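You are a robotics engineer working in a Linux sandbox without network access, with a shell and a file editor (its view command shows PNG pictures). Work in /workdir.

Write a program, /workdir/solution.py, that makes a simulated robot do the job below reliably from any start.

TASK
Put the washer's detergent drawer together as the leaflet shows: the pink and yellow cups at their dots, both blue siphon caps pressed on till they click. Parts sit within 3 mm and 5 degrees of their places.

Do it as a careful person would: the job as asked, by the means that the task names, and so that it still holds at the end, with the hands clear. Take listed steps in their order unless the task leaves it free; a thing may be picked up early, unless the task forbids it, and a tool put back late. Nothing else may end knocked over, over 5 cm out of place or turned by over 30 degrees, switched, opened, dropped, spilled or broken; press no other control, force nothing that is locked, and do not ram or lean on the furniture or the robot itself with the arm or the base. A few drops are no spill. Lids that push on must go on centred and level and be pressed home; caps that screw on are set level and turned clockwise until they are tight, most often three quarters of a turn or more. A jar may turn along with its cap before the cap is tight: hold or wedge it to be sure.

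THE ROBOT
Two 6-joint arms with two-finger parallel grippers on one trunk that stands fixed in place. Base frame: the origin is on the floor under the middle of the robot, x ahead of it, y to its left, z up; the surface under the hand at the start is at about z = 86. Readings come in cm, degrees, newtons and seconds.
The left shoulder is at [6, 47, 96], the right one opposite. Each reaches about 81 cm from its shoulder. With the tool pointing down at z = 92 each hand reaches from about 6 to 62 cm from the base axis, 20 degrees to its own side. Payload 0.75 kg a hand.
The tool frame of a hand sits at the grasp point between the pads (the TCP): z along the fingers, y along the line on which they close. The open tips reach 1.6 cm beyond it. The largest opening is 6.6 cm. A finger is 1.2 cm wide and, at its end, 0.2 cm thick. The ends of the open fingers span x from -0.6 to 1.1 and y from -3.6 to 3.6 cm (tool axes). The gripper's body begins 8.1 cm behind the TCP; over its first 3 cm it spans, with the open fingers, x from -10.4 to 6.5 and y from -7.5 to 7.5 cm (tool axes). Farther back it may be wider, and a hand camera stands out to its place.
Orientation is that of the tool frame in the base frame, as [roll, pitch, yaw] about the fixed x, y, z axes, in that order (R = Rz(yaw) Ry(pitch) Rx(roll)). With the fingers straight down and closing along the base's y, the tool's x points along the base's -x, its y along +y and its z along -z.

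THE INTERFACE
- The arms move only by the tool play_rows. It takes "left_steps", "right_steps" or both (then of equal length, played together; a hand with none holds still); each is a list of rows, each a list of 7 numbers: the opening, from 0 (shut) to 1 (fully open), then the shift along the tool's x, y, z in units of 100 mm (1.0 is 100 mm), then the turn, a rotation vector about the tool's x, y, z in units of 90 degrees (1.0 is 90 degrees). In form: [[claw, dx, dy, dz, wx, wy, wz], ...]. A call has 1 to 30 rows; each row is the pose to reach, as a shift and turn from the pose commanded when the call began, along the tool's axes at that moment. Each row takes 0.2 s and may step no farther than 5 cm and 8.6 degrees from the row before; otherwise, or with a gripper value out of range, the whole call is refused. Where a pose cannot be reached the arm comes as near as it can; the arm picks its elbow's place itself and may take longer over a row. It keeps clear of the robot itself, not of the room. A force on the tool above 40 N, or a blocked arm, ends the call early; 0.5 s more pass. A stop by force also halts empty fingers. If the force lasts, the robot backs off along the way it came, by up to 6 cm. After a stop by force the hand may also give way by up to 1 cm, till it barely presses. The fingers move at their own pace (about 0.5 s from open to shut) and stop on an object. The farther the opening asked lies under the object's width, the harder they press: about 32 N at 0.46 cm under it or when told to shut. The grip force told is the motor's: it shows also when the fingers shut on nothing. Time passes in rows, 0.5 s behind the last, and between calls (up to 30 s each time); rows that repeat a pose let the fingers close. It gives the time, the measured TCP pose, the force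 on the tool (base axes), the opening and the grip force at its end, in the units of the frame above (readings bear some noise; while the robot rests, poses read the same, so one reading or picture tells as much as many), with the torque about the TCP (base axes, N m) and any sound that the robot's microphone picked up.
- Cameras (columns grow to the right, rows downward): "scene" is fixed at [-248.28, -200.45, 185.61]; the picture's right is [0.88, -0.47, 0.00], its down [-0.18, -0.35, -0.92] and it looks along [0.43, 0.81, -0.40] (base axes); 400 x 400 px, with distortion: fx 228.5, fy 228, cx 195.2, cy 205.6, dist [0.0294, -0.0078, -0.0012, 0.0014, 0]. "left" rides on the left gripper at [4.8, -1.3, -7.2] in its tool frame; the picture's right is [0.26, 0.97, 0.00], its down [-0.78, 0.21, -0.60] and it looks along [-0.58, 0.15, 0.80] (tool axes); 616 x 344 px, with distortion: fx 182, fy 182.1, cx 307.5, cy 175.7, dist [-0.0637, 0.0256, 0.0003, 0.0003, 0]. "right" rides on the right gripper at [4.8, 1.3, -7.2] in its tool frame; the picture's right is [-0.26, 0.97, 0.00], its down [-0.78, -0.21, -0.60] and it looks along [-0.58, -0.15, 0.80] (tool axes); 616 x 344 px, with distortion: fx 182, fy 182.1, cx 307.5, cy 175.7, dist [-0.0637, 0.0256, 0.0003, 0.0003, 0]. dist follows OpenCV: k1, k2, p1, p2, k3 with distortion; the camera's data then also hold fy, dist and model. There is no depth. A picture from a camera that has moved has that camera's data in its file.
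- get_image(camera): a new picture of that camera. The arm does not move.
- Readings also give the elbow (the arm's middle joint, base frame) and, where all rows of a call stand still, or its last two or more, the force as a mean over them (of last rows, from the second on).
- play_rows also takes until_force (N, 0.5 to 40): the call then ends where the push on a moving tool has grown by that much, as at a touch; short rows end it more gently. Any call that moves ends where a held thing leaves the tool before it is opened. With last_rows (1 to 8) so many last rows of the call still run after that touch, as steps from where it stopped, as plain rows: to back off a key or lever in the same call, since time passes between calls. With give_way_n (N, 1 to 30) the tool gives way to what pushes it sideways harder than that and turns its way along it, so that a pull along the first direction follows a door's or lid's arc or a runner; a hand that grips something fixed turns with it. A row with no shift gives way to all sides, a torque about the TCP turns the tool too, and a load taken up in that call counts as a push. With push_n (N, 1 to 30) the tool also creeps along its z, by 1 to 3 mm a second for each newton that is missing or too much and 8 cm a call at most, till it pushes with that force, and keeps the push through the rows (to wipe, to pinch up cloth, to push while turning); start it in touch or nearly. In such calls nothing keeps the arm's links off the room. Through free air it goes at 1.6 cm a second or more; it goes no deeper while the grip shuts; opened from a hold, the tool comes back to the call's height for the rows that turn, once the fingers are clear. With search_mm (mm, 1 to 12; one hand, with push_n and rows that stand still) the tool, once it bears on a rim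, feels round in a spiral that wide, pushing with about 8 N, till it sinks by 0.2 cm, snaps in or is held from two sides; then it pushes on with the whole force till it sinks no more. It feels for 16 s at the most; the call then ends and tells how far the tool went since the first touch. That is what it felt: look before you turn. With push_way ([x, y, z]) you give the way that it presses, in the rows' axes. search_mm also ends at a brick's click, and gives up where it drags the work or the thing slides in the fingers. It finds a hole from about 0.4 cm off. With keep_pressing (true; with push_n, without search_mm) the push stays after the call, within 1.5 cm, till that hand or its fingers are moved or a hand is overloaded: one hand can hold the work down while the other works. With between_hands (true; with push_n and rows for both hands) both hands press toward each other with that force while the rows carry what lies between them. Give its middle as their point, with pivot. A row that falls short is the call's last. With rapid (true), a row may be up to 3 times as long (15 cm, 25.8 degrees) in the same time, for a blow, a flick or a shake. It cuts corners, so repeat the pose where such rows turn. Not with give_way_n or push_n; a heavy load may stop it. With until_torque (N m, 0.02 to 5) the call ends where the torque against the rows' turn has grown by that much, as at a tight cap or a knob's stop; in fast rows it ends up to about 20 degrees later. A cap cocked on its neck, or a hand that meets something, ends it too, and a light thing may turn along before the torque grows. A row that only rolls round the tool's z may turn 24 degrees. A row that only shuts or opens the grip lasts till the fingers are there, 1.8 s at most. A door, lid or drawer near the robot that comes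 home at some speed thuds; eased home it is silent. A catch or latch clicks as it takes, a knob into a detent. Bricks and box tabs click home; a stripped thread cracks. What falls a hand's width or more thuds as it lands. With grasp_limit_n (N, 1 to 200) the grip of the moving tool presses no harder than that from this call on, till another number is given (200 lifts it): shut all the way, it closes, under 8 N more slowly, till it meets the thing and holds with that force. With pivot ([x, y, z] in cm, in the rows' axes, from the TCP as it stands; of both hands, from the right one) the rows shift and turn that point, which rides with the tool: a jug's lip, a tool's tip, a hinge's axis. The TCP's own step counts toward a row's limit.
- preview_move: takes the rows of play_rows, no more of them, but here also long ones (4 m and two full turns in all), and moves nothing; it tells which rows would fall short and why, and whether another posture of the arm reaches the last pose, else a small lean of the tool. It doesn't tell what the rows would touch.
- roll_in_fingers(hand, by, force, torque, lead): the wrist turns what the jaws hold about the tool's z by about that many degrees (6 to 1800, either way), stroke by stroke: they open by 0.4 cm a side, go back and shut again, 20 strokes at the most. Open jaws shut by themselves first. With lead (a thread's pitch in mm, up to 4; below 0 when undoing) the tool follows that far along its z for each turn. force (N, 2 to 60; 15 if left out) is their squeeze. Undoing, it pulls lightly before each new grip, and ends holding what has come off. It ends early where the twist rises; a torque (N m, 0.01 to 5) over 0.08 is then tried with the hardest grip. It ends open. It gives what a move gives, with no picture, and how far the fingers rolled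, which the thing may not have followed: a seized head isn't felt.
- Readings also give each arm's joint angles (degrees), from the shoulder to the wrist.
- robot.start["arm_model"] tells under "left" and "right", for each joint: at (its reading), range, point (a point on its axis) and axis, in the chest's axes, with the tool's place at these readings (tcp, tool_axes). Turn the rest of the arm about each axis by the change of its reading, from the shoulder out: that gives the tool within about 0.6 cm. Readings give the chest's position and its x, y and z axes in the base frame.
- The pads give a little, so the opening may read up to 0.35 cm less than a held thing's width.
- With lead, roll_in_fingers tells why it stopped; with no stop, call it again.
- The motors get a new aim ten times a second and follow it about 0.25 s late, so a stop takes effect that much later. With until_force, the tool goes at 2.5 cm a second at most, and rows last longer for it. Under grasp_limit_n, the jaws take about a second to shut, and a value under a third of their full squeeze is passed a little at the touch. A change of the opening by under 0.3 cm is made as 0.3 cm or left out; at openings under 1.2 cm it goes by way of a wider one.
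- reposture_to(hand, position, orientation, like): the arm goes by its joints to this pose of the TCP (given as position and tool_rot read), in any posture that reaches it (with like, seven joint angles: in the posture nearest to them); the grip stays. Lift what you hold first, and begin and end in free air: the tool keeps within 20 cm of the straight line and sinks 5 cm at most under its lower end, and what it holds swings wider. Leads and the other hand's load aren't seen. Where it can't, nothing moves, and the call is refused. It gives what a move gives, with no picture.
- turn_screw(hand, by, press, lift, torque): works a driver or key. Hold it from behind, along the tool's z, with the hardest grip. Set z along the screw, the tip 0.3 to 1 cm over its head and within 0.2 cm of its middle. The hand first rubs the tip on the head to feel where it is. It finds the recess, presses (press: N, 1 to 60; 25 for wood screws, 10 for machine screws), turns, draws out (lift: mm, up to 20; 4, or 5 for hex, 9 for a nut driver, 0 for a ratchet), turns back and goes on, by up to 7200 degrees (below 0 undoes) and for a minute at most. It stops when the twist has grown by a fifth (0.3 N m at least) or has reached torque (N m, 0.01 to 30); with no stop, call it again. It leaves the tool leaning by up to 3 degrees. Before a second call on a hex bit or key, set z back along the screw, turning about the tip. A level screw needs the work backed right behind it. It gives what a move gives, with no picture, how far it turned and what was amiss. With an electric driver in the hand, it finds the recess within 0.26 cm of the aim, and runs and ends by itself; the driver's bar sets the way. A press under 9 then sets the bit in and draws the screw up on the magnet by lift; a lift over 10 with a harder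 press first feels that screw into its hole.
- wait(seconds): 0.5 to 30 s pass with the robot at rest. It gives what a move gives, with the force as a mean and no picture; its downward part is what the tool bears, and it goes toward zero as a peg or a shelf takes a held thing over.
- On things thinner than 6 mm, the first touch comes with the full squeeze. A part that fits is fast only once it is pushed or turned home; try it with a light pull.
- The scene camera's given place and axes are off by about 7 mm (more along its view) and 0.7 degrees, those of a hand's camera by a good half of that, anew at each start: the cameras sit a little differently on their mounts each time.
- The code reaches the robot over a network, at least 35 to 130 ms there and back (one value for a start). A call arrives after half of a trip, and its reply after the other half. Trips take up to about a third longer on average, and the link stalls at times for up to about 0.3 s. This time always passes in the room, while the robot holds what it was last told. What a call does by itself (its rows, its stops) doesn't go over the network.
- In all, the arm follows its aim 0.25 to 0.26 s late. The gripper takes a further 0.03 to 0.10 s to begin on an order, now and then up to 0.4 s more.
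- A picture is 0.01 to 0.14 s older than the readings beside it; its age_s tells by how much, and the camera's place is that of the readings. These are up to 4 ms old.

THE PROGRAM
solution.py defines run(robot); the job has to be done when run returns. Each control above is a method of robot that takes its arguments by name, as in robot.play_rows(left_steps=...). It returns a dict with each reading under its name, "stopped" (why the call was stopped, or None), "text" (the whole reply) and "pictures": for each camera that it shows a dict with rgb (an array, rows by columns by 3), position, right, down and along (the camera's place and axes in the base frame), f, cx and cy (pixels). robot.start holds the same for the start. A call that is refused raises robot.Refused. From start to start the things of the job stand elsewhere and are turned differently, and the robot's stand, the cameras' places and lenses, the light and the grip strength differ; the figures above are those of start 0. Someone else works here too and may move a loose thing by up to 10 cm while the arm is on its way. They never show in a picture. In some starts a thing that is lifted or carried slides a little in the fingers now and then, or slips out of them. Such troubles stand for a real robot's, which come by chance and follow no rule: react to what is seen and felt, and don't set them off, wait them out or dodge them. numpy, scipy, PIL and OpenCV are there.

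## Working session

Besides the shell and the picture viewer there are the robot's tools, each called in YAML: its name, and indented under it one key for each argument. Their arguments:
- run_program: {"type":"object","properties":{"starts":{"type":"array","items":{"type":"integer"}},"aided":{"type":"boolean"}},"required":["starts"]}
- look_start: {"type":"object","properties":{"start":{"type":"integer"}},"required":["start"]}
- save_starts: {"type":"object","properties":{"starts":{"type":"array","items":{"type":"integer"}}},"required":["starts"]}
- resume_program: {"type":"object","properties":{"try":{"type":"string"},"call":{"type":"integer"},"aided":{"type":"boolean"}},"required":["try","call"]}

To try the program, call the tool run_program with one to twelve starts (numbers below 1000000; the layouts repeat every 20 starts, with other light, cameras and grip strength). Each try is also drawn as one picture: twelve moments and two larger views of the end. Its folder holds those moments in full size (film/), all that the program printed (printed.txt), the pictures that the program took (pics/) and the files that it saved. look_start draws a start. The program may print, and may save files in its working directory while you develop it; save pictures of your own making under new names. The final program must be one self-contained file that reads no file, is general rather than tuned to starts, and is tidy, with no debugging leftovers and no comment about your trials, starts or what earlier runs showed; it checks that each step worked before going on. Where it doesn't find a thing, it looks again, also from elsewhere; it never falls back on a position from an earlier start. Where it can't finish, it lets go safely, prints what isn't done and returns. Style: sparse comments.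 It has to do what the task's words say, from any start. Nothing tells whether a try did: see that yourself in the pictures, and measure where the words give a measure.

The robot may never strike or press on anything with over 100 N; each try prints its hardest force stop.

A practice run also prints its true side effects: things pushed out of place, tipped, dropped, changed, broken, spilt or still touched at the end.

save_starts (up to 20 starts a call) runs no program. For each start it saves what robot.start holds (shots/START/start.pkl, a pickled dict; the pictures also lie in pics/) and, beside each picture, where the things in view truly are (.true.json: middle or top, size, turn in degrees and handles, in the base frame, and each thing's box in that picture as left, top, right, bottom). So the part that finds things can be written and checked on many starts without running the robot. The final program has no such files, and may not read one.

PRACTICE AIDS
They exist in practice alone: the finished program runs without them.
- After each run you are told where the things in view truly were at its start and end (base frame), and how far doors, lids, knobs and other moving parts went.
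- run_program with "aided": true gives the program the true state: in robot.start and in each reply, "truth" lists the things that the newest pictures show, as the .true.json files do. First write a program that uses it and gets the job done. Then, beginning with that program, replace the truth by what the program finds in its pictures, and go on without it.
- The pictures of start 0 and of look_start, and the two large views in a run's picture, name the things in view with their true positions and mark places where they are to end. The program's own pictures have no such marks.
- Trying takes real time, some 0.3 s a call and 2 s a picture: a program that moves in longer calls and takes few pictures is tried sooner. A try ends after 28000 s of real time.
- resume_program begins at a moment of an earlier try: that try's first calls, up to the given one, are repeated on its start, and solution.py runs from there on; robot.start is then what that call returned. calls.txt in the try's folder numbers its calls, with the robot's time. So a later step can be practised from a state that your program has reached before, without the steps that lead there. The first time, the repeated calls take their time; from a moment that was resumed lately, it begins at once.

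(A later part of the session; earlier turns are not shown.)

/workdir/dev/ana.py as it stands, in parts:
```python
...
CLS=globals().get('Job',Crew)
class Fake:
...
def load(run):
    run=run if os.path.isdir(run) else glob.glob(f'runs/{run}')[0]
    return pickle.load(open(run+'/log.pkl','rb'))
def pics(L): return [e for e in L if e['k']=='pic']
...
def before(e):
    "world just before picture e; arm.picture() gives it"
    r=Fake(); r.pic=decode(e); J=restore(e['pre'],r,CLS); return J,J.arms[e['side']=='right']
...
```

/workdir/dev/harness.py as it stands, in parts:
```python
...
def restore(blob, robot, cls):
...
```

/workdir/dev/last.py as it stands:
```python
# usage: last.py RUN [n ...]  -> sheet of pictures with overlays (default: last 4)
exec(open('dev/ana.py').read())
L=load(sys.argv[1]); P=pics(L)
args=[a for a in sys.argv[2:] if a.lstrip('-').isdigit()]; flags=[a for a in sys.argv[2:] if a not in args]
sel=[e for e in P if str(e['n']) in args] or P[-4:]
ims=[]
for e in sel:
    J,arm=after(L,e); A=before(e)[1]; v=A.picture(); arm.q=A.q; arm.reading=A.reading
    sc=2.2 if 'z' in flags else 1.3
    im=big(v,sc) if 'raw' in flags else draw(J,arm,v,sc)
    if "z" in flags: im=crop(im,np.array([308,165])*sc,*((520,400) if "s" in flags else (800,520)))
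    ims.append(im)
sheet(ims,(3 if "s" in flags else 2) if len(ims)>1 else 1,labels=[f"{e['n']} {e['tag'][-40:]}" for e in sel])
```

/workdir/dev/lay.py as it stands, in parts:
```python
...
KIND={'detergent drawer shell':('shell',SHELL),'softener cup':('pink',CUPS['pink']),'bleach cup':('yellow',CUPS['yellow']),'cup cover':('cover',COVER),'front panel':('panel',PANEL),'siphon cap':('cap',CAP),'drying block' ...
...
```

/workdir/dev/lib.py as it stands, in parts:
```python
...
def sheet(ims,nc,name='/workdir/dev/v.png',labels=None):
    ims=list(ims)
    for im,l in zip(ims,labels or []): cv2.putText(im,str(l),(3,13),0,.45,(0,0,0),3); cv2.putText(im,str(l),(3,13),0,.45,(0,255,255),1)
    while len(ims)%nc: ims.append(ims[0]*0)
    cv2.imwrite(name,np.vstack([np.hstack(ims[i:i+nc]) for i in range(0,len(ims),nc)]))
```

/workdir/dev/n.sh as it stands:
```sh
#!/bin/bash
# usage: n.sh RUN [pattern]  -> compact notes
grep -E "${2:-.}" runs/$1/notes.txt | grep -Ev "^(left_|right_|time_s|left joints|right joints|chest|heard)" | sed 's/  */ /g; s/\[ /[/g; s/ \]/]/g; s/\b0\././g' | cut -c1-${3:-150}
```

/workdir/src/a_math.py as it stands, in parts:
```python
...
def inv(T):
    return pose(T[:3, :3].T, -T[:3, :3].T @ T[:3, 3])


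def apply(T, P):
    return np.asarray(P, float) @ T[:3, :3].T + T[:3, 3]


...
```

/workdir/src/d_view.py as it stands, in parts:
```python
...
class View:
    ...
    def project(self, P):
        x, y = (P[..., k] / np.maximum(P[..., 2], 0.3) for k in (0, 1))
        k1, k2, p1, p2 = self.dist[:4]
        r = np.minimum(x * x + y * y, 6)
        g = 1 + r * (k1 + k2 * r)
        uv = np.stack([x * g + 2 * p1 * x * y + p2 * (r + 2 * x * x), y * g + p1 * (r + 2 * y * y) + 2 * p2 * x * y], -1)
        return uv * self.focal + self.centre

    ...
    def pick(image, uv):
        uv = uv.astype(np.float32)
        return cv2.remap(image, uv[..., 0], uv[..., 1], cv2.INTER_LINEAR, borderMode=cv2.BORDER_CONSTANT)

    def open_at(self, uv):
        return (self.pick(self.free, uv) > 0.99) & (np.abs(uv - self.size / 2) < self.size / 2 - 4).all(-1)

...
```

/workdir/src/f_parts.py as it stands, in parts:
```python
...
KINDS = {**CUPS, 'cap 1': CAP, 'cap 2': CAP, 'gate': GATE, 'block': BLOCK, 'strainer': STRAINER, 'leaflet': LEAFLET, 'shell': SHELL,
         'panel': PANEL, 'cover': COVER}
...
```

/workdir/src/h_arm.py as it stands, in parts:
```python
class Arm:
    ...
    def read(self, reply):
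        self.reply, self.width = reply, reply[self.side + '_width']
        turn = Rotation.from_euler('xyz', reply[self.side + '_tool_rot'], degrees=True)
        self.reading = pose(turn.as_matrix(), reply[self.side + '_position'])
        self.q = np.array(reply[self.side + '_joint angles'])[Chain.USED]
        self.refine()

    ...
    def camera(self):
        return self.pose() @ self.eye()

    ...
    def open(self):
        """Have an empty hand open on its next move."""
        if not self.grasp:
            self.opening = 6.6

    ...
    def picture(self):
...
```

```bash
cd /workdir; export OMP_NUM_THREADS=1; cat > dev/moved.py <<'E'
# usage: moved.py RUN... -> when things truly moved (needs aided logs)
exec(open('dev/ana.py').read())
for run in sys.argv[1:]:
    L=load(run); last={}
    for e in pics(L):
        t=e['truth']; t=t['things'] if isinstance(t,dict) else t
        held=[n for n,d in pickle.loads(e['pre'])['things'].items() if d['carrier'] and d['carrier'][0]=='arm'] if e['pre'] else []
        for o in t or []:
            n=o['name']; c=np.array(o['centre'])
            if n in KIND and 'siphon' not in n and 'cap' not in n:
                if n in last and np.linalg.norm(c-last[n][1])>0.8 and not any(KINDS[h] is KIND[n][1] for h in held+last[n][2]): print(run,n,f"[{last[n][0]}]",last[n][1],'->',f"[{e['n']}]",c,e['tag'][-30:],held)
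                last[n]=(e['n'],c,held)
E
python3 dev/moved.py 016_start{2,4,7,8,9,10,11,12} 015_start{0,1,2,3,4,6} | cut -c1-170
```

```text
016_start2 softener cup [23] [39.  27.  87.7] -> [25] [38.5 32.9 87.7] ce/place/move/take/expect/look []
016_start2 detergent drawer shell [295] [52.2 13.1 88.6] -> [303] [41.9  5.1 88.6] e/place/move/slide/expect/look []
016_start2 softener cup [295] [55.1 19.3 88.1] -> [303] [36.   8.5 88.1] e/place/move/slide/expect/look []
016_start2 bleach cup [295] [55.1 12.3 88.1] -> [303] [43.   7.9 88.1] e/place/move/slide/expect/look []
016_start2 liquid gate [295] [49.2 14.7 89.4] -> [303] [40.1  2.3 89.3] e/place/move/slide/expect/look []
016_start2 strainer plate [295] [ 39.7 -14.1  89.4] -> [303] [ 37.5 -17.5  89.4] e/place/move/slide/expect/look []
016_start2 cup cover [295] [55.1 15.8 91.7] -> [303] [39.5  8.2 91.7] e/place/move/slide/expect/look []
016_start2 front panel [295] [ 48.4 -11.1  89.5] -> [303] [ 45.4 -17.   89.5] e/place/move/slide/expect/look []
016_start2 drying block [295] [ 39.5 -11.8  86.8] -> [303] [ 37.6 -14.9  86.8] e/place/move/slide/expect/look []
016_start2 detergent drawer leaflet [295] [ 48.4 -43.7  99.3] -> [303] [ 48.4 -45.   99.3] e/place/move/slide/expect/look []
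016_start4 detergent drawer shell [59] [53.4 10.5 88.6] -> [65] [53.4 33.5 88.6] e/place/move/slide/expect/look []
016_start4 softener cup [59] [56.8 16.2 88.1] -> [65] [58.6 37.8 88.1] e/place/move/slide/expect/look []
016_start4 detergent drawer shell [210] [53.7 33.5 88.6] -> [216] [43.2  4.5 88.6] e/place/move/slide/expect/look []
016_start4 softener cup [210] [59.  37.7 88.1] -> [216] [49.7  2.3 88.1] e/place/move/slide/expect/look []
016_start4 bleach cup [210] [55.9 31.5 88.1] -> [216] [42.7  1.5 88.1] e/place/move/slide/expect/look []
016_start7 detergent drawer shell [317] [44.1  7.7 88.6] -> [323] [34.4  3.6 88.6] e/place/move/slide/expect/look []
016_start7 softener cup [317] [41.4  1.5 88.1] -> [323] [38.5 -1.8 88.1] e/place/move/slide/expect/look []
016_start7 bleach cup [317] [41.2  8.5 88.1] -> [323] [32.3  1.5 88.1] e/place/move/slide/expect/look []
016_start7 cup cover [317] [41.3  5.1 91.7] -> [323] [35.4 -0.1 91.7] e/place/move/slide/expect/look []
016_start7 liquid gate [317] [47.1  6.3 89.4] -> [326] [37.1  5.5 89.4] ce/place/move/take/expect/look []
016_start8 detergent drawer shell [219] [43.4  8.1 88.6] -> [224] [30.   6.3 88.6] e/place/move/slide/expect/look []
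016_start8 softener cup [219] [47.1 13.9 88.1] -> [224] [33.  12.4 88.1] e/place/move/slide/expect/look []
016_start8 bleach cup [215] [46.1  6.9 88.1] -> [224] [32.9  5.4 88.1] e/place/move/slide/expect/look []
016_start8 detergent drawer shell [327] [30.   6.1 88.6] -> [333] [33.9  8.3 88.6] e/place/move/slide/expect/look []
016_start8 softener cup [327] [32.9 12.3 88.1] -> [333] [27.2  6.8 88.1] e/place/move/slide/expect/look []
016_start8 bleach cup [327] [32.8  5.3 88.1] -> [333] [32.7 11.1 88.1] e/place/move/slide/expect/look []
016_start8 liquid gate [327] [27.   7.7 89.4] -> [333] [34.5  5.  89.4] e/place/move/slide/expect/look []
016_start8 strainer plate [327] [32.8 -3.2 89.4] -> [333] [39.4 16.3 89.3] e/place/move/slide/expect/look []
016_start8 cup cover [327] [32.9  8.8 91.7] -> [333] [30.   8.9 91.7] e/place/move/slide/expect/look []
016_start9 detergent drawer shell [221] [43.5  8.9 88.6] -> [227] [33.   6.9 88.6] e/place/move/slide/expect/look []
016_start9 softener cup [221] [47.2 14.6 88.1] -> [227] [27.1 10.4 88.1] e/place/move/slide/expect/look []
016_start9 bleach cup [221] [46.3  7.6 88.1] -> [227] [34.1  9.6 88.1] e/place/move/slide/expect/look []
016_start9 detergent drawer shell [331] [32.8  6.2 88.6] -> [333] [31.   5.8 88.6] /place/move/fit_in/expect/look ['panel']
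016_start9 softener cup [331] [27.   9.7 88.1] -> [333] [25.6  9.8 88.1] /place/move/fit_in/expect/look ['panel']
016_start9 bleach cup [331] [33.9  8.9 88.1] -> [333] [32.4  8.4 88.1] /place/move/fit_in/expect/look ['panel']
016_start9 liquid gate [331] [30.8  3.4 89.3] -> [333] [28.8  3.2 89.3] /place/move/fit_in/expect/look ['panel']
016_start9 strainer plate [331] [42.3  8.  89.3] -> [333] [40.7  6.7 89.4] /place/move/fit_in/expect/look ['panel']
016_start9 cup cover [331] [30.5  9.4 91.7] -> [333] [29.1  9.2 91.7] /place/move/fit_in/expect/look ['panel']
016_start9 detergent drawer shell [333] [31.   5.8 88.6] -> [335] [32.7  5.9 88.6] work/advance/locate/views/scan ['panel']
016_start9 softener cup [333] [25.6  9.8 88.1] -> [335] [27.   9.6 88.1] work/advance/locate/views/scan ['panel']
016_start9 bleach cup [333] [32.4  8.4 88.1] -> [335] [34.   8.5 88.1] work/advance/locate/views/scan ['panel']
016_start9 liquid gate [333] [28.8  3.2 89.3] -> [335] [30.8  3.2 89.4] work/advance/locate/views/scan ['panel']
016_start9 strainer plate [333] [40.7  6.7 89.4] -> [335] [42.3  7.4 89.4] work/advance/locate/views/scan ['panel']
016_start9 cup cover [333] [29.1  9.2 91.7] -> [335] [30.6  9.1 91.7] work/advance/locate/views/scan ['panel']
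016_start9 detergent drawer shell [335] [32.7  5.9 88.6] -> [338] [32.8  7.3 88.6] work/advance/locate/views/scan ['panel']
016_start9 softener cup [335] [27.   9.6 88.1] -> [338] [27.5 11.6 88.1] work/advance/locate/views/scan ['panel']
016_start9 bleach cup [335] [34.   8.5 88.1] -> [338] [34.3  9.8 88.1] work/advance/locate/views/scan ['panel']
016_start9 liquid gate [335] [30.8  3.2 89.4] -> [338] [30.5  4.9 89.3] work/advance/locate/views/scan ['panel']
016_start9 cup cover [335] [30.6  9.1 91.7] -> [338] [31.  10.8 91.7] work/advance/locate/views/scan ['panel']
016_start10 detergent drawer shell [203] [43.9 12.9 88.6] -> [208] [29.6  7.8 88.6] e/place/move/slide/expect/look []
016_start10 softener cup [203] [46.6 19.1 88.1] -> [208] [32.5 13.9 88.1] e/place/move/slide/expect/look []
016_start10 bleach cup [203] [46.7 12.1 88.1] -> [208] [32.5  6.9 88.1] e/place/move/slide/expect/look []
016_start10 detergent drawer shell [218] [29.6  7.8 88.6] -> [228] [37.1  4.9 89.5] e/place/move/slide/expect/look []
016_start10 softener cup [218] [32.5 13.9 88.1] -> [228] [38.6 -1.7 89.5] e/place/move/slide/expect/look []
016_start10 bleach cup [218] [32.5  6.9 88.1] -> [228] [34.4  3.8 89. ] e/place/move/slide/expect/look []
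016_start10 liquid gate [218] [30.4 -9.1 89.4] -> [228] [45.7 -6.7 89.4] e/place/move/slide/expect/look []
016_start10 strainer plate [218] [ 31.7 -13.5  89.4] -> [228] [41.1 -9.1 89.4] e/place/move/slide/expect/look []
016_start10 cup cover [218] [ 46.  -11.   87.2] -> [228] [ 52.5 -14.5  87.2] e/place/move/slide/expect/look []
016_start10 front panel [218] [ 38.2 -12.6  89.5] -> [228] [ 45.7 -14.2  89.5] e/place/move/slide/expect/look []
016_start10 drying block [218] [ 31.1 -11.3  86.8] -> [228] [43.3 -7.8 86.8] e/place/move/slide/expect/look []
016_start10 detergent drawer shell [252] [37.1  4.9 89.5] -> [257] [36.   4.1 89.5] e/place/move/slide/expect/look []
016_start10 softener cup [252] [38.6 -1.7 89.5] -> [257] [40.1 -1.3 89.5] e/place/move/slide/expect/look []
016_start10 bleach cup [252] [34.4  3.8 89. ] -> [257] [34.  2. 89.] e/place/move/slide/expect/look []
016_start10 liquid gate [252] [45.7 -6.7 89.4] -> [257] [47.1 -6.4 89.4] e/place/move/slide/expect/look []
016_start10 strainer plate [252] [41.1 -9.1 89.4] -> [257] [43.1 -9.1 89.4] e/place/move/slide/expect/look []
016_start10 drying block [252] [43.3 -7.8 86.8] -> [257] [44.9 -7.7 86.8] e/place/move/slide/expect/look []
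016_start10 detergent drawer shell [265] [36.   4.1 89.5] -> [270] [35.8  1.9 89.5] e/place/move/slide/expect/look []
016_start10 softener cup [265] [40.1 -1.3 89.5] -> [270] [41.  -2.6 89.5] e/place/move/slide/expect/look []
016_start10 bleach cup [265] [34.  2. 89.] -> [270] [34.2 -0.7 89.1] e/place/move/slide/expect/look []
016_start10 liquid gate [265] [47.1 -6.4 89.4] -> [270] [47.8 -6.8 89.4] e/place/move/slide/expect/look []
016_start10 softener cup [288] [41.  -2.6 89.5] -> [293] [41.4 -1.7 89.5] e/place/move/slide/expect/look []
016_start10 detergent drawer shell [301] [35.8  2.1 89.5] -> [307] [39.7  9.4 88.6] e/place/move/slide/expect/look []
016_start10 softener cup [301] [41.4 -1.7 89.5] -> [307] [44.7 13.9 88.1] e/place/move/slide/expect/look []
016_start10 bleach cup [301] [34.5 -0.6 89.1] -> [307] [41.9  7.4 88.1] e/place/move/slide/expect/look []
016_start10 detergent drawer shell [313] [39.7  9.4 88.6] -> [318] [36.6  3.3 88.6] e/place/move/slide/expect/look []
016_start10 softener cup [313] [44.7 13.9 88.1] -> [318] [43.3  1.9 88.1] e/place/move/slide/expect/look []
016_start10 bleach cup [313] [41.9  7.4 88.1] -> [318] [36.4  0.3 88.1] e/place/move/slide/expect/look []
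016_start10 detergent drawer shell [326] [36.6  3.3 88.6] -> [331] [36.3  5.3 88.6] e/place/move/slide/expect/look []
016_start10 softener cup [326] [43.3  1.9 88.1] -> [331] [42.   1.7 88.1] e/place/move/slide/expect/look []
016_start10 bleach cup [326] [36.4  0.3 88.1] -> [331] [35.1  2.6 88.1] e/place/move/slide/expect/look []
016_start10 detergent drawer shell [337] [36.3  5.3 88.6] -> [342] [36.8  4.3 88.6] e/place/move/slide/expect/look []
016_start10 softener cup [337] [42.   1.7 88.1] -> [342] [42.4  0.5 88.1] e/place/move/slide/expect/look []
016_start10 bleach cup [337] [35.1  2.6 88.1] -> [342] [35.6  1.6 88.1] e/place/move/slide/expect/look []
016_start10 detergent drawer shell [350] [36.8  4.3 88.6] -> [355] [35.6  3.5 88.6] e/place/move/slide/expect/look []
016_start10 softener cup [350] [42.4  0.5 88.1] -> [355] [41.1 -0.3 88.1] e/place/move/slide/expect/look []
016_start10 bleach cup [350] [35.6  1.6 88.1] -> [355] [34.3  0.9 88.1] e/place/move/slide/expect/look []
016_start10 detergent drawer shell [361] [35.6  3.5 88.6] -> [366] [36.8  2.5 88.6] e/place/move/slide/expect/look []
016_start10 softener cup [361] [41.1 -0.3 88.1] -> [366] [43.3  0.6 88.1] e/place/move/slide/expect/look []
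016_start10 bleach cup [361] [34.3  0.9 88.1] -> [366] [36.3 -0.5 88.1] e/place/move/slide/expect/look []
016_start10 detergent drawer shell [372] [36.8  2.5 88.6] -> [377] [36.3  6.1 88.6] e/place/move/slide/expect/look []
016_start10 softener cup [372] [43.3  0.6 88.1] -> [377] [40.   0.4 88.1] e/place/move/slide/expect/look []
016_start10 bleach cup [372] [36.3 -0.5 88.1] -> [377] [34.1  4.2 88.1] e/place/move/slide/expect/look []
016_start10 detergent drawer shell [383] [36.3  6.1 88.6] -> [388] [36.9  5.4 88.6] e/place/move/slide/expect/look []
016_start10 softener cup [383] [40.   0.4 88.1] -> [388] [42.7  2.  88.1] e/place/move/slide/expect/look []
016_start10 bleach cup [383] [34.1  4.2 88.1] -> [388] [35.8  2.5 88.1] e/place/move/slide/expect/look []
016_start10 detergent drawer shell [396] [36.9  5.4 88.6] -> [401] [36.7  4.3 88.6] e/place/move/slide/expect/look []
016_start10 softener cup [396] [42.7  2.  88.1] -> [401] [43.4  2.9 88.1] e/place/move/slide/expect/look []
016_start10 bleach cup [396] [35.8  2.5 88.1] -> [401] [36.6  1.3 88.1] e/place/move/slide/expect/look []
016_start10 detergent drawer shell [411] [36.7  4.3 88.6] -> [416] [37.9  4.2 88.6] e/place/move/slide/expect/look []
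016_start10 softener cup [411] [43.4  2.9 88.1] -> [416] [44.2  2.  88.1] e/place/move/slide/expect/look []
016_start10 detergent drawer shell [424] [37.9  4.2 88.6] -> [429] [36.6  3.6 88.6] e/place/move/slide/expect/look []
016_start10 softener cup [424] [44.2  2.  88.1] -> [429] [42.6  0.4 88.1] e/place/move/slide/expect/look []
016_start10 bleach cup [424] [37.3  1.3 88.1] -> [429] [35.6  0.8 88.1] e/place/move/slide/expect/look []
016_start10 softener cup [435] [42.6  0.4 88.1] -> [440] [42.7  1.6 88.1] e/place/move/slide/expect/look []
016_start10 detergent drawer shell [450] [36.1  3.1 88.6] -> [455] [36.9  2.5 88.6] e/place/move/slide/expect/look []
016_start10 softener cup [450] [42.7  1.6 88.1] -> [455] [43.1 -0.1 88.1] e/place/move/slide/expect/look []
016_start11 detergent drawer shell [199] [48.9 19.9 88.6] -> [204] [46.  14.1 88.6] e/place/move/slide/expect/look []
016_start11 softener cup [199] [51.7 26.1 88.1] -> [204] [47.9 20.7 88.1] e/place/move/slide/expect/look []
016_start11 bleach cup [199] [51.7 19.1 88.1] -> [204] [49.  13.8 88.1] e/place/move/slide/expect/look []
016_start11 detergent drawer shell [210] [46.  14.1 88.6] -> [215] [42.2 13.9 88.6] e/place/move/slide/expect/look []
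016_start11 softener cup [210] [47.9 20.7 88.1] -> [215] [46.6 19.  88.1] e/place/move/slide/expect/look []
016_start11 bleach cup [210] [49.  13.8 88.1] -> [215] [44.7 12.2 88.1] e/place/move/slide/expect/look []
016_start11 detergent drawer shell [222] [42.2 13.9 88.6] -> [228] [42.5 15.1 88.6] e/place/move/slide/expect/look []
016_start11 softener cup [222] [46.6 19.  88.1] -> [228] [45.   8.7 88.1] e/place/move/slide/expect/look []
016_start11 bleach cup [222] [44.7 12.2 88.1] -> [228] [39.9 13.6 88.1] e/place/move/slide/expect/look []
016_start11 detergent drawer shell [234] [42.5 15.1 88.6] -> [239] [41.2 10.  88.6] e/place/move/slide/expect/look []
016_start11 softener cup [234] [45.   8.7 88.1] -> [239] [46.7  6.1 88.1] e/place/move/slide/expect/look []
016_start11 bleach cup [234] [39.9 13.6 88.1] -> [239] [39.8  7.4 88.1] e/place/move/slide/expect/look []
016_start11 detergent drawer shell [245] [41.2 10.  88.6] -> [250] [42.   8.9 88.6] e/place/move/slide/expect/look []
016_start11 softener cup [245] [46.7  6.1 88.1] -> [250] [48.4  6.4 88.1] e/place/move/slide/expect/look []
016_start11 bleach cup [245] [39.8  7.4 88.1] -> [250] [41.4  6.  88.1] e/place/move/slide/expect/look []
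016_start11 detergent drawer shell [267] [41.7  9.2 88.6] -> [272] [40.3  9.8 88.6] e/place/move/slide/expect/look []
016_start11 softener cup [267] [47.9  6.7 88.1] -> [272] [46.9  7.9 88.1] e/place/move/slide/expect/look []
016_start11 bleach cup [267] [41.   6.3 88.1] -> [272] [40.   6.8 88.1] e/place/move/slide/expect/look []
016_start11 detergent drawer shell [278] [40.3  9.8 88.6] -> [283] [42.8  9.1 88.6] e/place/move/slide/expect/look []
016_start11 softener cup [278] [46.9  7.9 88.1] -> [283] [48.8  6.1 88.1] e/place/move/slide/expect/look []
016_start11 bleach cup [278] [40.   6.8 88.1] -> [283] [41.9  6.2 88.1] e/place/move/slide/expect/look []
016_start11 detergent drawer shell [289] [42.8  9.1 88.6] -> [294] [41.8  9.8 88.6] e/place/move/slide/expect/look []
016_start11 softener cup [289] [48.8  6.1 88.1] -> [294] [47.8  6.7 88.1] e/place/move/slide/expect/look []
016_start11 bleach cup [289] [41.9  6.2 88.1] -> [294] [40.8  6.9 88.1] e/place/move/slide/expect/look []
016_start11 detergent drawer shell [300] [41.8  9.8 88.6] -> [305] [42.5 12.2 88.6] e/place/move/slide/expect/look []
016_start11 softener cup [300] [47.8  6.7 88.1] -> [305] [47.5  7.7 88.1] e/place/move/slide/expect/look []
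016_start11 bleach cup [300] [40.8  6.9 88.1] -> [305] [40.9  9.6 88.1] e/place/move/slide/expect/look []
016_start11 bleach cup [311] [40.9  9.6 88.1] -> [316] [40.3 10.4 88.1] e/place/move/slide/expect/look []
016_start11 detergent drawer shell [322] [42.1 12.7 88.6] -> [327] [43.1  9.8 88.6] e/place/move/slide/expect/look []
016_start11 softener cup [322] [46.7  7.7 88.1] -> [327] [49.2  6.8 88.1] e/place/move/slide/expect/look []
016_start11 bleach cup [322] [40.3 10.4 88.1] -> [327] [42.2  7.  88.1] e/place/move/slide/expect/look []
016_start11 detergent drawer shell [344] [42.6  9.4 88.6] -> [349] [41.5 10.5 88.6] e/place/move/slide/expect/look []
016_start11 softener cup [344] [48.6  6.3 88.1] -> [349] [48.1  8.8 88.1] e/place/move/slide/expect/look []
016_start11 bleach cup [344] [41.7  6.6 88.1] -> [349] [41.2  7.6 88.1] e/place/move/slide/expect/look []
016_start11 detergent drawer shell [355] [41.5 10.5 88.6] -> [360] [43.4  9.3 88.6] e/place/move/slide/expect/look []
016_start11 softener cup [355] [48.1  8.8 88.1] -> [360] [49.6  6.4 88.1] e/place/move/slide/expect/look []
016_start11 bleach cup [355] [41.2  7.6 88.1] -> [360] [42.6  6.4 88.1] e/place/move/slide/expect/look []
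016_start11 detergent drawer shell [366] [43.4  9.3 88.6] -> [371] [41.6 14.  88.6] e/place/move/slide/expect/look []
016_start11 softener cup [366] [49.6  6.4 88.1] -> [371] [46.1  8.8 88.1] e/place/move/slide/expect/look []
016_start11 bleach cup [366] [42.6  6.4 88.1] -> [371] [39.7 11.7 88.1] e/place/move/slide/expect/look []
016_start11 detergent drawer shell [377] [41.6 14.  88.6] -> [382] [44.  13.9 88.6] e/place/move/slide/expect/look []
016_start11 softener cup [377] [46.1  8.8 88.1] -> [382] [42.9  7.1 88.1] e/place/move/slide/expect/look []
016_start11 bleach cup [377] [39.7 11.7 88.1] -> [382] [41.  13.9 88.1] e/place/move/slide/expect/look []
016_start11 detergent drawer shell [388] [44.  13.9 88.6] -> [394] [40.8 12.8 88.6] e/place/move/slide/expect/look []
016_start11 softener cup [388] [42.9  7.1 88.1] -> [394] [47.4 10.9 88.1] e/place/move/slide/expect/look []
016_start11 bleach cup [388] [41.  13.9 88.1] -> [394] [40.4  9.8 88.1] e/place/move/slide/expect/look []
016_start11 detergent drawer shell [404] [40.8 12.8 88.6] -> [409] [40.1  9.2 88.6] e/place/move/slide/expect/look []
016_start11 softener cup [404] [47.4 10.9 88.1] -> [409] [46.2  6.3 88.1] e/place/move/slide/expect/look []
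016_start11 bleach cup [404] [40.4  9.8 88.1] -> [409] [39.2  6.4 88.1] e/place/move/slide/expect/look []
016_start12 detergent drawer shell [222] [47.6 11.5 88.6] -> [230] [48.4 10.8 88.6] evelop/work/advance/press/look []
016_start12 softener cup [222] [50.5 17.6 88.1] -> [230] [51.3 17.  88.1] evelop/work/advance/press/look []
016_start12 bleach cup [222] [50.4 10.6 88.1] -> [230] [51.3  9.9 88.1] evelop/work/advance/press/look []
016_start12 detergent drawer shell [316] [48.3 10.8 88.6] -> [321] [40.   9.2 88.6] e/place/move/slide/expect/look []
016_start12 softener cup [316] [51.2 17.  88.1] -> [321] [45.8 12.9 88.1] e/place/move/slide/expect/look []
016_start12 bleach cup [316] [51.1  9.9 88.1] -> [321] [42.   6.9 88.1] e/place/move/slide/expect/look []
016_start12 liquid gate [316] [45.3 12.4 89.4] -> [321] [38.4 12.1 89.4] e/place/move/slide/expect/look []
016_start12 cup cover [316] [51.2 13.4 91.7] -> [321] [43.9  9.8 91.7] e/place/move/slide/expect/look []
016_start12 detergent drawer shell [381] [40.   9.5 88.6] -> [387] [36.3  8.3 88.6] e/place/move/slide/expect/look []
016_start12 softener cup [381] [45.8 13.1 88.1] -> [387] [34.6  1.7 88.1] e/place/move/slide/expect/look []
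016_start12 bleach cup [381] [41.9  7.2 88.1] -> [387] [33.3  8.6 88.1] e/place/move/slide/expect/look []
016_start12 liquid gate [381] [38.4 12.4 89.4] -> [387] [39.5  7.3 89.4] e/place/move/slide/expect/look []
016_start12 strainer plate [381] [37.1  0.2 89.3] -> [387] [31.9 16.9 89.4] e/place/move/slide/expect/look []
016_start12 cup cover [381] [43.8 10.1 91.7] -> [387] [33.9  5.2 91.7] e/place/move/slide/expect/look []
015_start0 bleach cup [48] [33.2 16.6 87.7] -> [50] [34.8 26.5 87.7] advance/place/take/expect/look []
015_start1 detergent drawer shell [22] [42.5 22.5 88.6] -> [25] [45.3 23.8 88.6] advance/place/take/expect/look []
015_start1 detergent drawer shell [415] [46.  24.3 88.6] -> [421] [35.  22.3 88.6] dvance/place/slide/expect/look []
015_start1 softener cup [415] [49.4 30.1 88.1] -> [421] [28.5 24.2 88.1] dvance/place/slide/expect/look []
015_start1 bleach cup [415] [48.8 23.2 88.1] -> [421] [35.5 25.2 88.1] dvance/place/slide/expect/look []
015_start1 liquid gate [415] [43.2 26.2 89.4] -> [421] [33.8 19.  89.4] dvance/place/slide/expect/look []
015_start1 strainer plate [415] [48.  14.8 89.4] -> [421] [43.8 26.4 89.4] dvance/place/slide/expect/look []
015_start1 cup cover [415] [49.2 26.7 91.7] -> [421] [32.  24.8 91.7] dvance/place/slide/expect/look []
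015_start4 detergent drawer shell [55] [53.7 10.4 88.6] -> [61] [53.4 32.6 88.6] dvance/place/slide/expect/look []
015_start4 softener cup [55] [57.2 16.2 88.1] -> [61] [58.2 37.3 88.1] dvance/place/slide/expect/look []
015_start4 detergent drawer shell [218] [53.7 32.3 88.6] -> [224] [43.9  4.8 88.6] dvance/place/slide/expect/look []
015_start4 softener cup [218] [58.7 37.  88.1] -> [224] [50.3  2.3 88.1] dvance/place/slide/expect/look []
015_start4 bleach cup [218] [56.  30.4 88.1] -> [224] [43.2  1.8 88.1] dvance/place/slide/expect/look []
```

```bash
cd /workdir; export OMP_NUM_THREADS=1; cat > dev/mv.py <<'E'
# usage: mv.py RUN lo hi -> moves with joint angles
exec(open('dev/ana.py').read())
L=load(sys.argv[1]); lo,hi=map(int,sys.argv[2:4])
for e in L:
    if e['k']=='move' and lo<=e['n']<=hi:
        kw=e['kw']; s='left' if 'left_steps' in kw or kw.get('hand')=='left' else 'right'; r=e['reply']
        print(e['n'],e['tag'][-32:],s[0],len(kw.get(s+'_steps',[])),np.round(r[s+'_position'],1),np.round(np.array(r[s+'_joint angles'])[[0,1,3,4,5,6]]).astype(int),'w',r[s+'_width'],r['stopped'] or '',r.get('heard') or '')
E
python3 dev/mv.py 016_start2 295 303; python3 dev/mv.py 016_start10 218 228;  python3 dev/mv.py 016_start9 323 335; cat src/b_kin.py; grep -n "def between" -A4 src/a_math.py
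```

```text
296 /advance/place/move/take/fingers l 2 [46.4 19.2 91.2] [ 31  26  82  10  67 117] w 0.27  
297 ace/move/slide/steer/line/follow l 24 [39.1 10.6 91.2] [ 47  24  86   1  60 111] w 0.29  
298 ace/move/slide/steer/line/follow l 24 [38.4  9.6 91.4] [ 49  24  85   1  60 -20] w 0.27  
299 ace/move/slide/steer/line/follow l 24 [38.4  9.5 91.4] [  49   24   85    1   61 -150] w 0.3  
300 ace/move/slide/steer/line/follow l 19 [35.5 -0.3 91.1] [  61   40   58   -8   76 -121] w 0.27  
301 place/move/slide/release/fingers l 2 [35.6 -0.3 91.1] [  61   40   58   -8   76 -121] w 0.93  
302 lace/move/slide/lift/line/follow l 8 [35.4 -0.4 96.6] [  61   40   48   -8   87 -123] w 0.93  
219 /advance/place/move/take/fingers l 2 [26.  -3.4 91.1] [  72   39   60   -9   78 -105] w 0.29  
220 ace/move/slide/steer/line/follow l 24 [20.6  7.4 91.2] [  70   12  104    0   55 -175] w 0.29  
221 ace/move/slide/steer/line/follow l 24 [20.9  7.8 91.4] [ 69  11 104   0  55 -45] w 0.72  
222 ace/move/slide/steer/line/follow l 24 [20.4  7.9 91.2] [ 70  11 105   0  55  85] w 0.84  
223 ace/move/slide/steer/line/follow l 24 [26.1 13.8 91.8] [ 56   8 108   7  59 113] w 0.43  
224 ace/move/slide/steer/line/follow l 11 [33.3 16.2 91.9] [45 16 97  8 69 72] w 0.52  
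225 ove/slide/release/fingers/anchor l 0 [33.3 16.2 91.8] [45 16 97  8 69 72] w 0.52  
226 place/move/slide/release/fingers l 2 [33.1 16.4 91.7] [45 16 97  7 70 72] w 1.22  
227 lace/move/slide/lift/line/follow l 8 [33.1 16.3 97.7] [45 13 90  7 80 73] w 1.22  
323 cate/views/inspect/travel/follow r 23 [ 24.1   6.2 101.1] [  80   30   61  -26   73 -115] w 1.36  
325 cate/views/inspect/travel/follow r 24 [ 31.1   3.9 101.8] [ 65  32  53  -3  78 -14] w 1.36  
326 cate/views/inspect/travel/follow r 5 [ 32.8   4.6 100.4] [63 33 54  0 73 -1] w 1.36  
328 fit_in/carry/hover/travel/follow r 7 [ 20.    7.7 100.7] [ 74  34  52   4  80 -14] w 1.36  
330 cate/views/inspect/travel/follow r 23 [ 24.6   5.9 100.9] [  80   30   61  -27   74 -115] w 1.36  
332 fit_in/carry/hover/travel/follow r 23 [ 20.8   7.8 100.9] [ 74  34  52   3  79 -14] w 1.36  
334 cate/views/inspect/travel/follow r 23 [ 25.1   5.8 100.8] [  79   30   62  -27   73 -115] w 1.36  


class Chain:
    """Closed-form kinematics of one arm; six joint angles in degrees."""
    USED = [0, 1, 3, 4, 5, 6]

    def __init__(self, model, chest):
        points, at = np.array(model['point']), model['at']
        self.shoulder = points[1] + np.round(chest)
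        self.sign = np.sign(model['axis'][0][2])
        self.limits = np.array(model['range'])[self.USED]
        upper = points[3] - points[1]
        self.upper = np.linalg.norm(upper)
        self.fore = np.linalg.norm(points[5] - points[3])
        self.hand = np.linalg.norm(model['tcp'] - points[5])
        out = rot(Z, self.sign * at[0])[:, 0]
        self.crook = np.degrees(np.arctan2(upper @ out, upper[2])) - at[1]

    def joints(self, q):
        """Elbow, wrist and tool pose."""
        base = rot(Z, self.sign * q[0])
        elbow = self.shoulder + self.upper * base @ rot(Y, q[1] + self.crook)[:, 2]
        R = base @ rot(Y, q[1] + q[2])
        wrist = elbow + self.fore * R[:, 2]
        R = R @ rot(Z, self.sign * q[3]) @ rot(Y, q[4]) @ rot(Z, self.sign * q[5])
        return elbow, wrist, pose(R, wrist + self.hand * R[:, 2])

    def fk(self, q):
        return self.joints(q)[2]

    def solve(self, T):
        """Joint angles for an array of poses; NaN where they are out of reach."""
        x, y, z = np.moveaxis(T[..., :3, 3] - self.hand * T[..., :3, 2] - self.shoulder, -1, 0)
        c = (x * x + y * y + z * z - self.upper ** 2 - self.fore ** 2) / (2 * self.upper * self.fore)
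        bend = np.arccos(np.where(np.abs(c) > 1, np.nan, c))
        yaw, lean = np.arctan2(y, x), np.arctan2(np.hypot(x, y), z) - np.arctan2(self.fore * np.sin(bend), self.upper + self.fore * c)
        cy, sy, cp, sp = [f(v)[..., None] for v in (yaw, lean + bend) for f in (np.cos, np.sin)]
        ahead, aside = cy * T[..., 0, :3] + sy * T[..., 1, :3], cy * T[..., 1, :3] - sy * T[..., 0, :3]
        down, along = cp * ahead - sp * T[..., 2, :3], sp * ahead + cp * T[..., 2, :3]
        q = [yaw, lean, bend, np.arctan2(aside[..., 2], down[..., 2]), np.arccos(np.clip(along[..., 2], -1, 1)),
             np.arctan2(along[..., 1], -along[..., 0])]
        return np.degrees(np.stack(q, -1)) * [self.sign, 1, 1, self.sign, 1, self.sign] + [0, -self.crook, self.crook, 0, 0, 0]

    def ik(self, T):
        q = self.solve(T)
        return None if np.isnan(q).any() else q

    def strain(self, q):
        """How awkward postures are; infinite where the arm cannot work in them."""
        bend, twist, pitch, roll = q[..., 2] - self.crook, np.abs(q[..., 3]), q[..., 4], np.abs(q[..., 5])
        fits = ((q > self.limits[:, 0] + 4) & (q < self.limits[:, 1] - 4)).all(-1) & (bend > 20) & (bend < 150) & (pitch > 12) & (twist < 100)
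        excess = np.maximum([(55 - bend) / 20, twist / 70, (roll - 110) / 40, (35 - pitch) / 15], 0)
        return np.where(fits, np.square(excess).sum(0), np.inf)
59:def between(A, B, f):
60-    d = log6(inv(A) @ B)
61-    return A @ exp6(d * f)
62-
63-
```

```bash
cd /workdir; export OMP_NUM_THREADS=1; dev/n.sh 016_start11 "PLAN|TROUBLE|LOCATE|SITS|REPLY|END|width|look" 130 | awk -F'[][]' '$2>66 && $2<112'; python3 dev/mv.py 016_start11 82 94; python3 dev/last.py 016_start11 81 85 87 93
```

```text
[67] look ['<genexpr>', 'go'] shell .49 [-.01 .07 .03 .03 -.09 .27] yellow .54 [.01 .02 .01 -.07 -.05 -.06]
[69] look ['<genexpr>', 'go'] shell .47 [-. .07 -.01 -.05 -.09 .06] yellow .44 [.02 .03 . 1.18 -.13 .11]
[72] look ['sits', 'expect'] shell .49 [.17 .03 -.01 -.05 -.17 .14]
[73] look ['advance', 'sits'] yellow .54 [.07 .1 .02 1.68 -.27 .28]
[73] SITS yellow .54 [.07 .09 .04 1.66 -.25 .28]
[75] look ['orient', 'expect'] cap 1 .85 [.05 .17 .28 .09 .37 -.4]
[75] END cap 1 -1 51.69 .96
[75] PLAN cap 1 cap 1 3.58 right -55 1.90 [28.03 14.02]
[78] look ['take', 'expect'] cap 1 .76 [.12 .13 -.43 .38 -.24 .]
[80] look ['take', 'expect'] cap 1 .76 [.03 .07 -.02 -.03 .06 .06]
[82] look ['move', 'take'] cap 1 .76 [.07 .05 .03 -.12 .01 .02]
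[83] width 1.78 1.90 12.40
[85] look ['place', 'move'] cap 1 .83 [.07 -. -.04 .13 .42 .02]
[88] look ['move', 'set_down'] cap 1 .83 [-.01 . . -.07 .35 .03]
[92] REPLY None ['heard: thud, thud, thud']
[93] look ['set_down', 'expect'] cap 1 .04 [.05 .02 -.01 -.08 -.05 -.02]
[93] TROUBLE the cap 1 is not where it was
[97] LOCATE cap 1 0 .71
[101] look ['orient', 'expect'] cap 1 .60 [.1 .05 .12 .36 -.15 -.36]
[101] END cap 1 -1 35.64 .29
[101] PLAN cap 1 cap 1 .42 left 90 3.70 [35.07 3.54]
[104] look ['take', 'expect'] cap 1 .56 [-.17 .01 -.17 -. -.17 .24]
[106] look ['take', 'expect'] cap 1 .52 [.12 .06 -.13 .28 .06 -.04]
[108] look ['move', 'take'] cap 1 .40 [-.03 .06 -.12 .01 -.04 .02]
[110] look ['move', 'take'] cap 1 .60 [-.03 .1 -.15 .12 -.14 -.04]
[111] width 3.64 3.70 12.80
83 /advance/place/move/take/fingers r 2 [28.4 11.9 88.6] [ 71  39  73 -13  32  24] w 1.78  
84 ance/place/move/lift/line/follow r 5 [28.4 11.7 90.7] [ 71  37  72 -12  37  22] w 1.78  
86 t_down/carry/hover/travel/follow r 24 [27.9 13.4 92.9] [ 76  38  68 -33  39 -81] w 1.78  
87 t_down/carry/hover/travel/follow r 9 [27.4 14.4 93. ] [  78   40   68  -41   39 -117] w 1.78  
89 /move/set_down/steer/line/follow r 6 [27.3 14.3 90. ] [  78   42   69  -44   36 -114] w 1.78  
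90 ce/move/set_down/release/fingers r 2 [27.3 14.3 89.8] [  78   42   70  -44   36 -113] w 2.48  
91 ance/place/move/set_down/fingers r 2 [27.3 14.3 89.8] [  78   42   70  -44   36 -113] w 3.01  
92 e/move/set_down/lift/line/follow r 7 [27.3 14.2 94.2] [  78   39   66  -38   41 -121] w 3.01  thud, thud, thud
94 develop/work/recover/fingers r 2 [27.4 14.3 94.6] [  78   38   66  -38   41 -121] w 3.99  
```

View /workdir/dev/v.png

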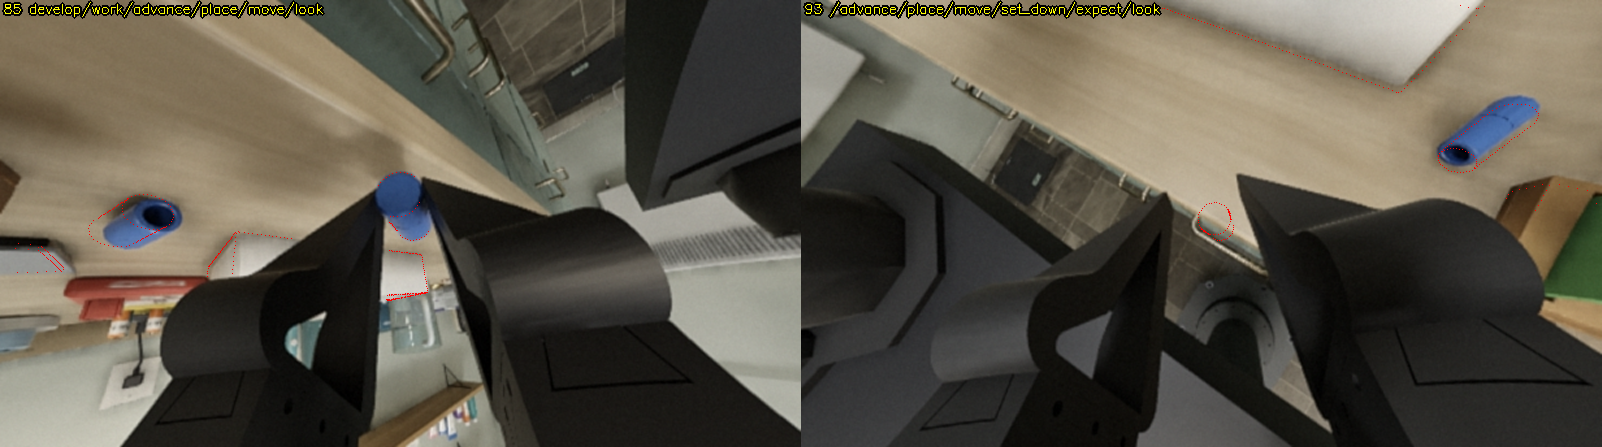

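```bash
cd /workdir; export OMP_NUM_THREADS=1; cat dev/s1.py | head -30; for r in runs/*; do [ -f $r/log.pkl ] && echo -n "${r#runs/} "; done; cat > dev/o1.py <<'E'
exec(open('dev/ana.py').read())
ims=[];labs=[]
for run in sys.argv[1:]:
    L=load(run); P=[e for e in pics(L) if 'overview' in e['tag']][:6]
    Jf=restore(next(e['state'] for e in L if e['k']=='mark'),Fake(),CLS)
    G=np.mgrid[70:5:-.25,55:-35:-.25,86:87].transpose(1,2,3,0)[:,:,0]
    acc=[]
    for e in P:
        J,A=before(e); J.belief.x=Jf.belief.x; v=A.picture(); C=apply(inv(A.camera()),G.reshape(-1,3)).reshape(G.shape); uv=v.project(C)
        ok=v.open_at(uv)&(C[...,2]>3); acc.append(np.where(ok[...,None],v.pick(v.smooth,uv),np.nan))
    im=np.nan_to_num(np.nanmedian(acc,0)).astype(np.uint8).copy()
    r=int((70-Jf.field[0])*4); im[r,::4]=(255,0,0); r=int((70-Jf.field[1])*4); im[r,::4]=(255,0,0)
    ims.append(im[...,::-1].copy()); labs.append(f'{run} {Jf.field[0]:.1f}')
sheet(ims,4,labels=labs)
E
python3 dev/o1.py 016_start{2,4,7,8,9,10,11,12} 015_start{0,1,3,6} 2>/dev/null
```

```text
# survey replay: s1.py GLOB [v]
exec(open('dev/ana.py').read())
REC=Fake(); REC.n=0
for a in sys.argv[2:]:
    if a.startswith('x='): exec(a[2:])
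for run in sorted(sum([glob.glob('runs/'+g) for g in sys.argv[1].split(',')],[])):
    if not os.path.exists(run+'/log.pkl'): continue
    L=load(run); P=[e for e in pics(L) if 'survey' in e['tag'] or len(pics(L))<9]
    if not P or not P[0].get('pre'): continue
    J,_=before(P[0]); tr=[(k,T) for e in P for k,T,o in truths(e['truth'])]; t0=time.time()
    for e in P:
        a0=before(e)[1]; arm=J.arms[e['side']=='right']; J.robot.pic=decode(e); arm.width,arm.travelled,arm.q=a0.width,a0.travelled,a0.q
        J.scan(arm)
        if 'v' in sys.argv: print('   ',e['side'][0],errs(J,tr),arm.bias().round(1))
    if hasattr(J,'review'): J.review()
    print(run[5:],errs(J,tr).replace(' 0.',' .').replace('/0.','/.'),'t%.0f'%(time.time()-t0),[a.bias().round(1).tolist() for a in J.arms] if 'b' in sys.argv else '')
003_start0 004_start0 005_start0 006_start11 007_start0 008_start1 008_start16 008_start9 009_start15 010_start15 010_start16 010_start2 010_start4 010_start7 011_start2 011_start7 012_start19 012_start5 013_start5 014_start19 014_start5 015_start0 015_start1 015_start2 015_start3 015_start4 015_start6 016_start10 016_start11 016_start12 016_start2 016_start4 016_start7 016_start8 016_start9 
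```

View /workdir/dev/v.png

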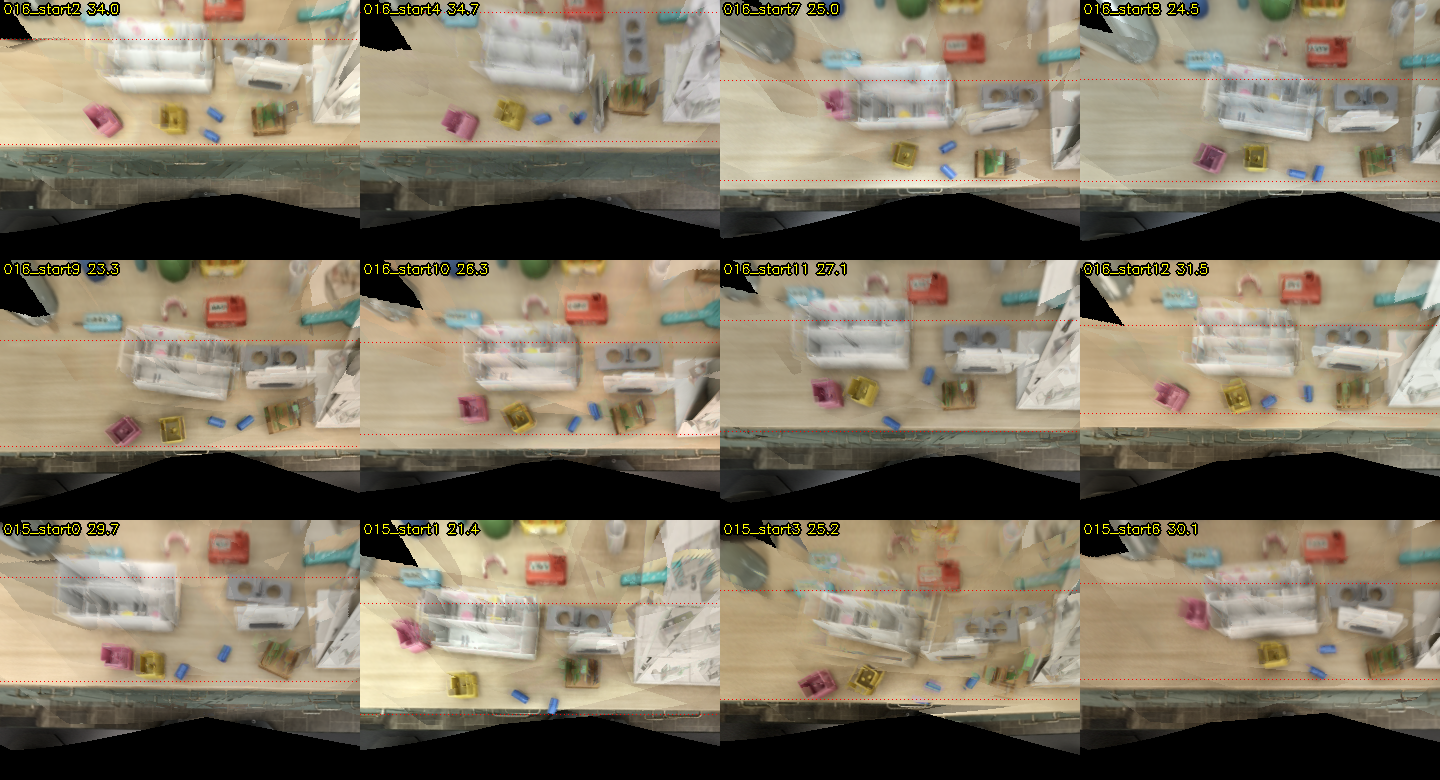

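```bash
cd /workdir; export OMP_NUM_THREADS=1; for s in 7 4 8 12; do echo == $s; dev/n.sh 016_start$s "PLAN|TROUBLE|LOCATE|REPLY" 100 | awk -F'[][]' '$2>300'; done; dev/n.sh 016_start4 "GO strainer" 120 | head -24
```

```text
== 7
[305] TROUBLE the strainer is not where it was
[310] LOCATE strainer 0 .70
[310] PLAN strainer shell .00 left 0 .30 [34.31 3.66]
[323] PLAN strainer strainer .48 right 15 1.40 None
[354] PLAN panel panel 2.05 right 25 1.40 None
== 4
[318] PLAN strainer strainer .65 right 15 1.40 None
[374] TROUBLE the strainer does not go in
[374] PLAN strainer strainer 5.26 right 15 1.40 None
[407] TROUBLE the strainer does not go in
[407] PLAN strainer strainer 10.25 right 15 1.40 None
[451] PLAN panel panel 6.08 left 40 1.40 None
== 8
[309] PLAN panel panel 5.78 left 45 1.40 None
[317] TROUBLE the grip on the panel missed
[319] PLAN panel shell .36 left 0 .30 [33.99 8.08]
[333] PLAN panel panel .27 right 0 1.40 None
== 12
[310] PLAN strainer shell .00 left 0 .30 [39.26 9.41]
[321] PLAN strainer strainer .79 right 10 2.80 None
[348] PLAN panel shell .94 left -10 .30 [40.92 7.59]
[351] TROUBLE the shell is not where it was
[354] LOCATE shell 0 .70
[354] PLAN panel shell .20 left 10 .30 [36.38 9.01]
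[359] TROUBLE the shell is not where it was
[364] LOCATE shell 0 .60
[364] PLAN panel shell 1.69 left -10 .30 [35.77 8.33]
[369] TROUBLE the shell is not where it was
[374] LOCATE shell 0 .70
[374] PLAN panel shell 1.70 left 10 .30 [35.65 8.42]
[387] PLAN panel panel 1.24 right -5 1.40 None
[413] TROUBLE a pose is out of reach
[413] PLAN panel panel 5.83 right -5 1.40 None
[416] TROUBLE a pose is out of reach
[416] PLAN panel panel .25 right -5 1.40 [44.97 -11.73]
[424] PLAN panel panel .94 right 10 1.40 None
[334] GO strainer [5.65 -1. 1.] miss [-.14 -.45 .38] [-7. 2.42 1.7] F .20
[336] GO strainer [5.65 -1. 1.] miss [-.15 .11 -.27] [1.21 .11 .] F -1.30
[338] GO strainer [5.65 -1. 1.] miss [.08 -.01 .08] [-.05 -.16 -.11] F .40
[340] GO strainer [4.87 -1. 1.] miss [.08 -.07 -.1] [.5 -.07 -.73] F -.40
[342] GO strainer [3.97 .9 .] miss [-.05 -.45 .11] [-.36 .19 -.48] F -1.40
[344] GO strainer [2 0 0] miss [-.09 -.25 .69] [-1.07 .19 .14] F 4.30
[347] GO strainer [5.65 -1. 1.] miss [-.15 -.18 -.12] [-.38 .38 -.06] F -1.80
[349] GO strainer [5.65 -1. 1.] miss [-. -.06 -.12] [.07 .03 -.05] F -2.30
[351] GO strainer [4.87 -1. 1.] miss [-.05 -.15 .07] [-.46 .18 .17] F 1.20
[353] GO strainer [3.97 .9 .] miss [-.01 -.04 .1] [.22 .04 -.22] F .80
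[355] GO strainer [2 0 0] miss [-.09 -.25 .94] [-1.03 .49 .34] F 3.90
[358] GO strainer [5.65 -1. 1.] miss [-.1 . .09] [-.27 .28 -.1] F -.70
[360] GO strainer [4.87 -1. 1.] miss [-.02 .05 -.11] [-.07 .08 .38] F .60
[362] GO strainer [3.97 .9 .] miss [-.2 -.38 .13] [.24 .39 -1.35] F -.40
[364] GO strainer [2 0 0] miss [-.24 -.2 1.31] [-.08 1.09 .46] F 4.10
[367] GO strainer [5.65 -1. 1.] miss [.1 -.14 .09] [-.53 .11 -.16] F -2.00
[369] GO strainer [5.65 -1. 1.] miss [-.03 .04 -.06] [.29 -.03 -.01] F -1.20
[371] GO strainer [4.87 -1. 1.] miss [.03 .01 .08] [-.07 .01 .08] F .80
[373] GO strainer [3.97 .9 .] miss [-.34 .06 .71] [.35 .98 .9] F 6.20
[379] GO strainer [5.65 -1. 1.] miss [-.06 .14 .05] [.57 .26 .15] F .40
[381] GO strainer [5.65 -1. 1.] miss [.03 -.02 -.] [.1 -.1 .17] F -.40
[383] GO strainer [4.87 -1. 1.] miss [.04 -.01 .26] [.01 -.08 .05] F 2.00
[385] GO strainer [3.97 .9 .] miss [.05 -.19 .7] [.56 .02 .03] F 4.50
[388] GO strainer [5.65 -1. 1.] miss [-.02 .07 -.04] [.46 -.02 .22] F -.30
```

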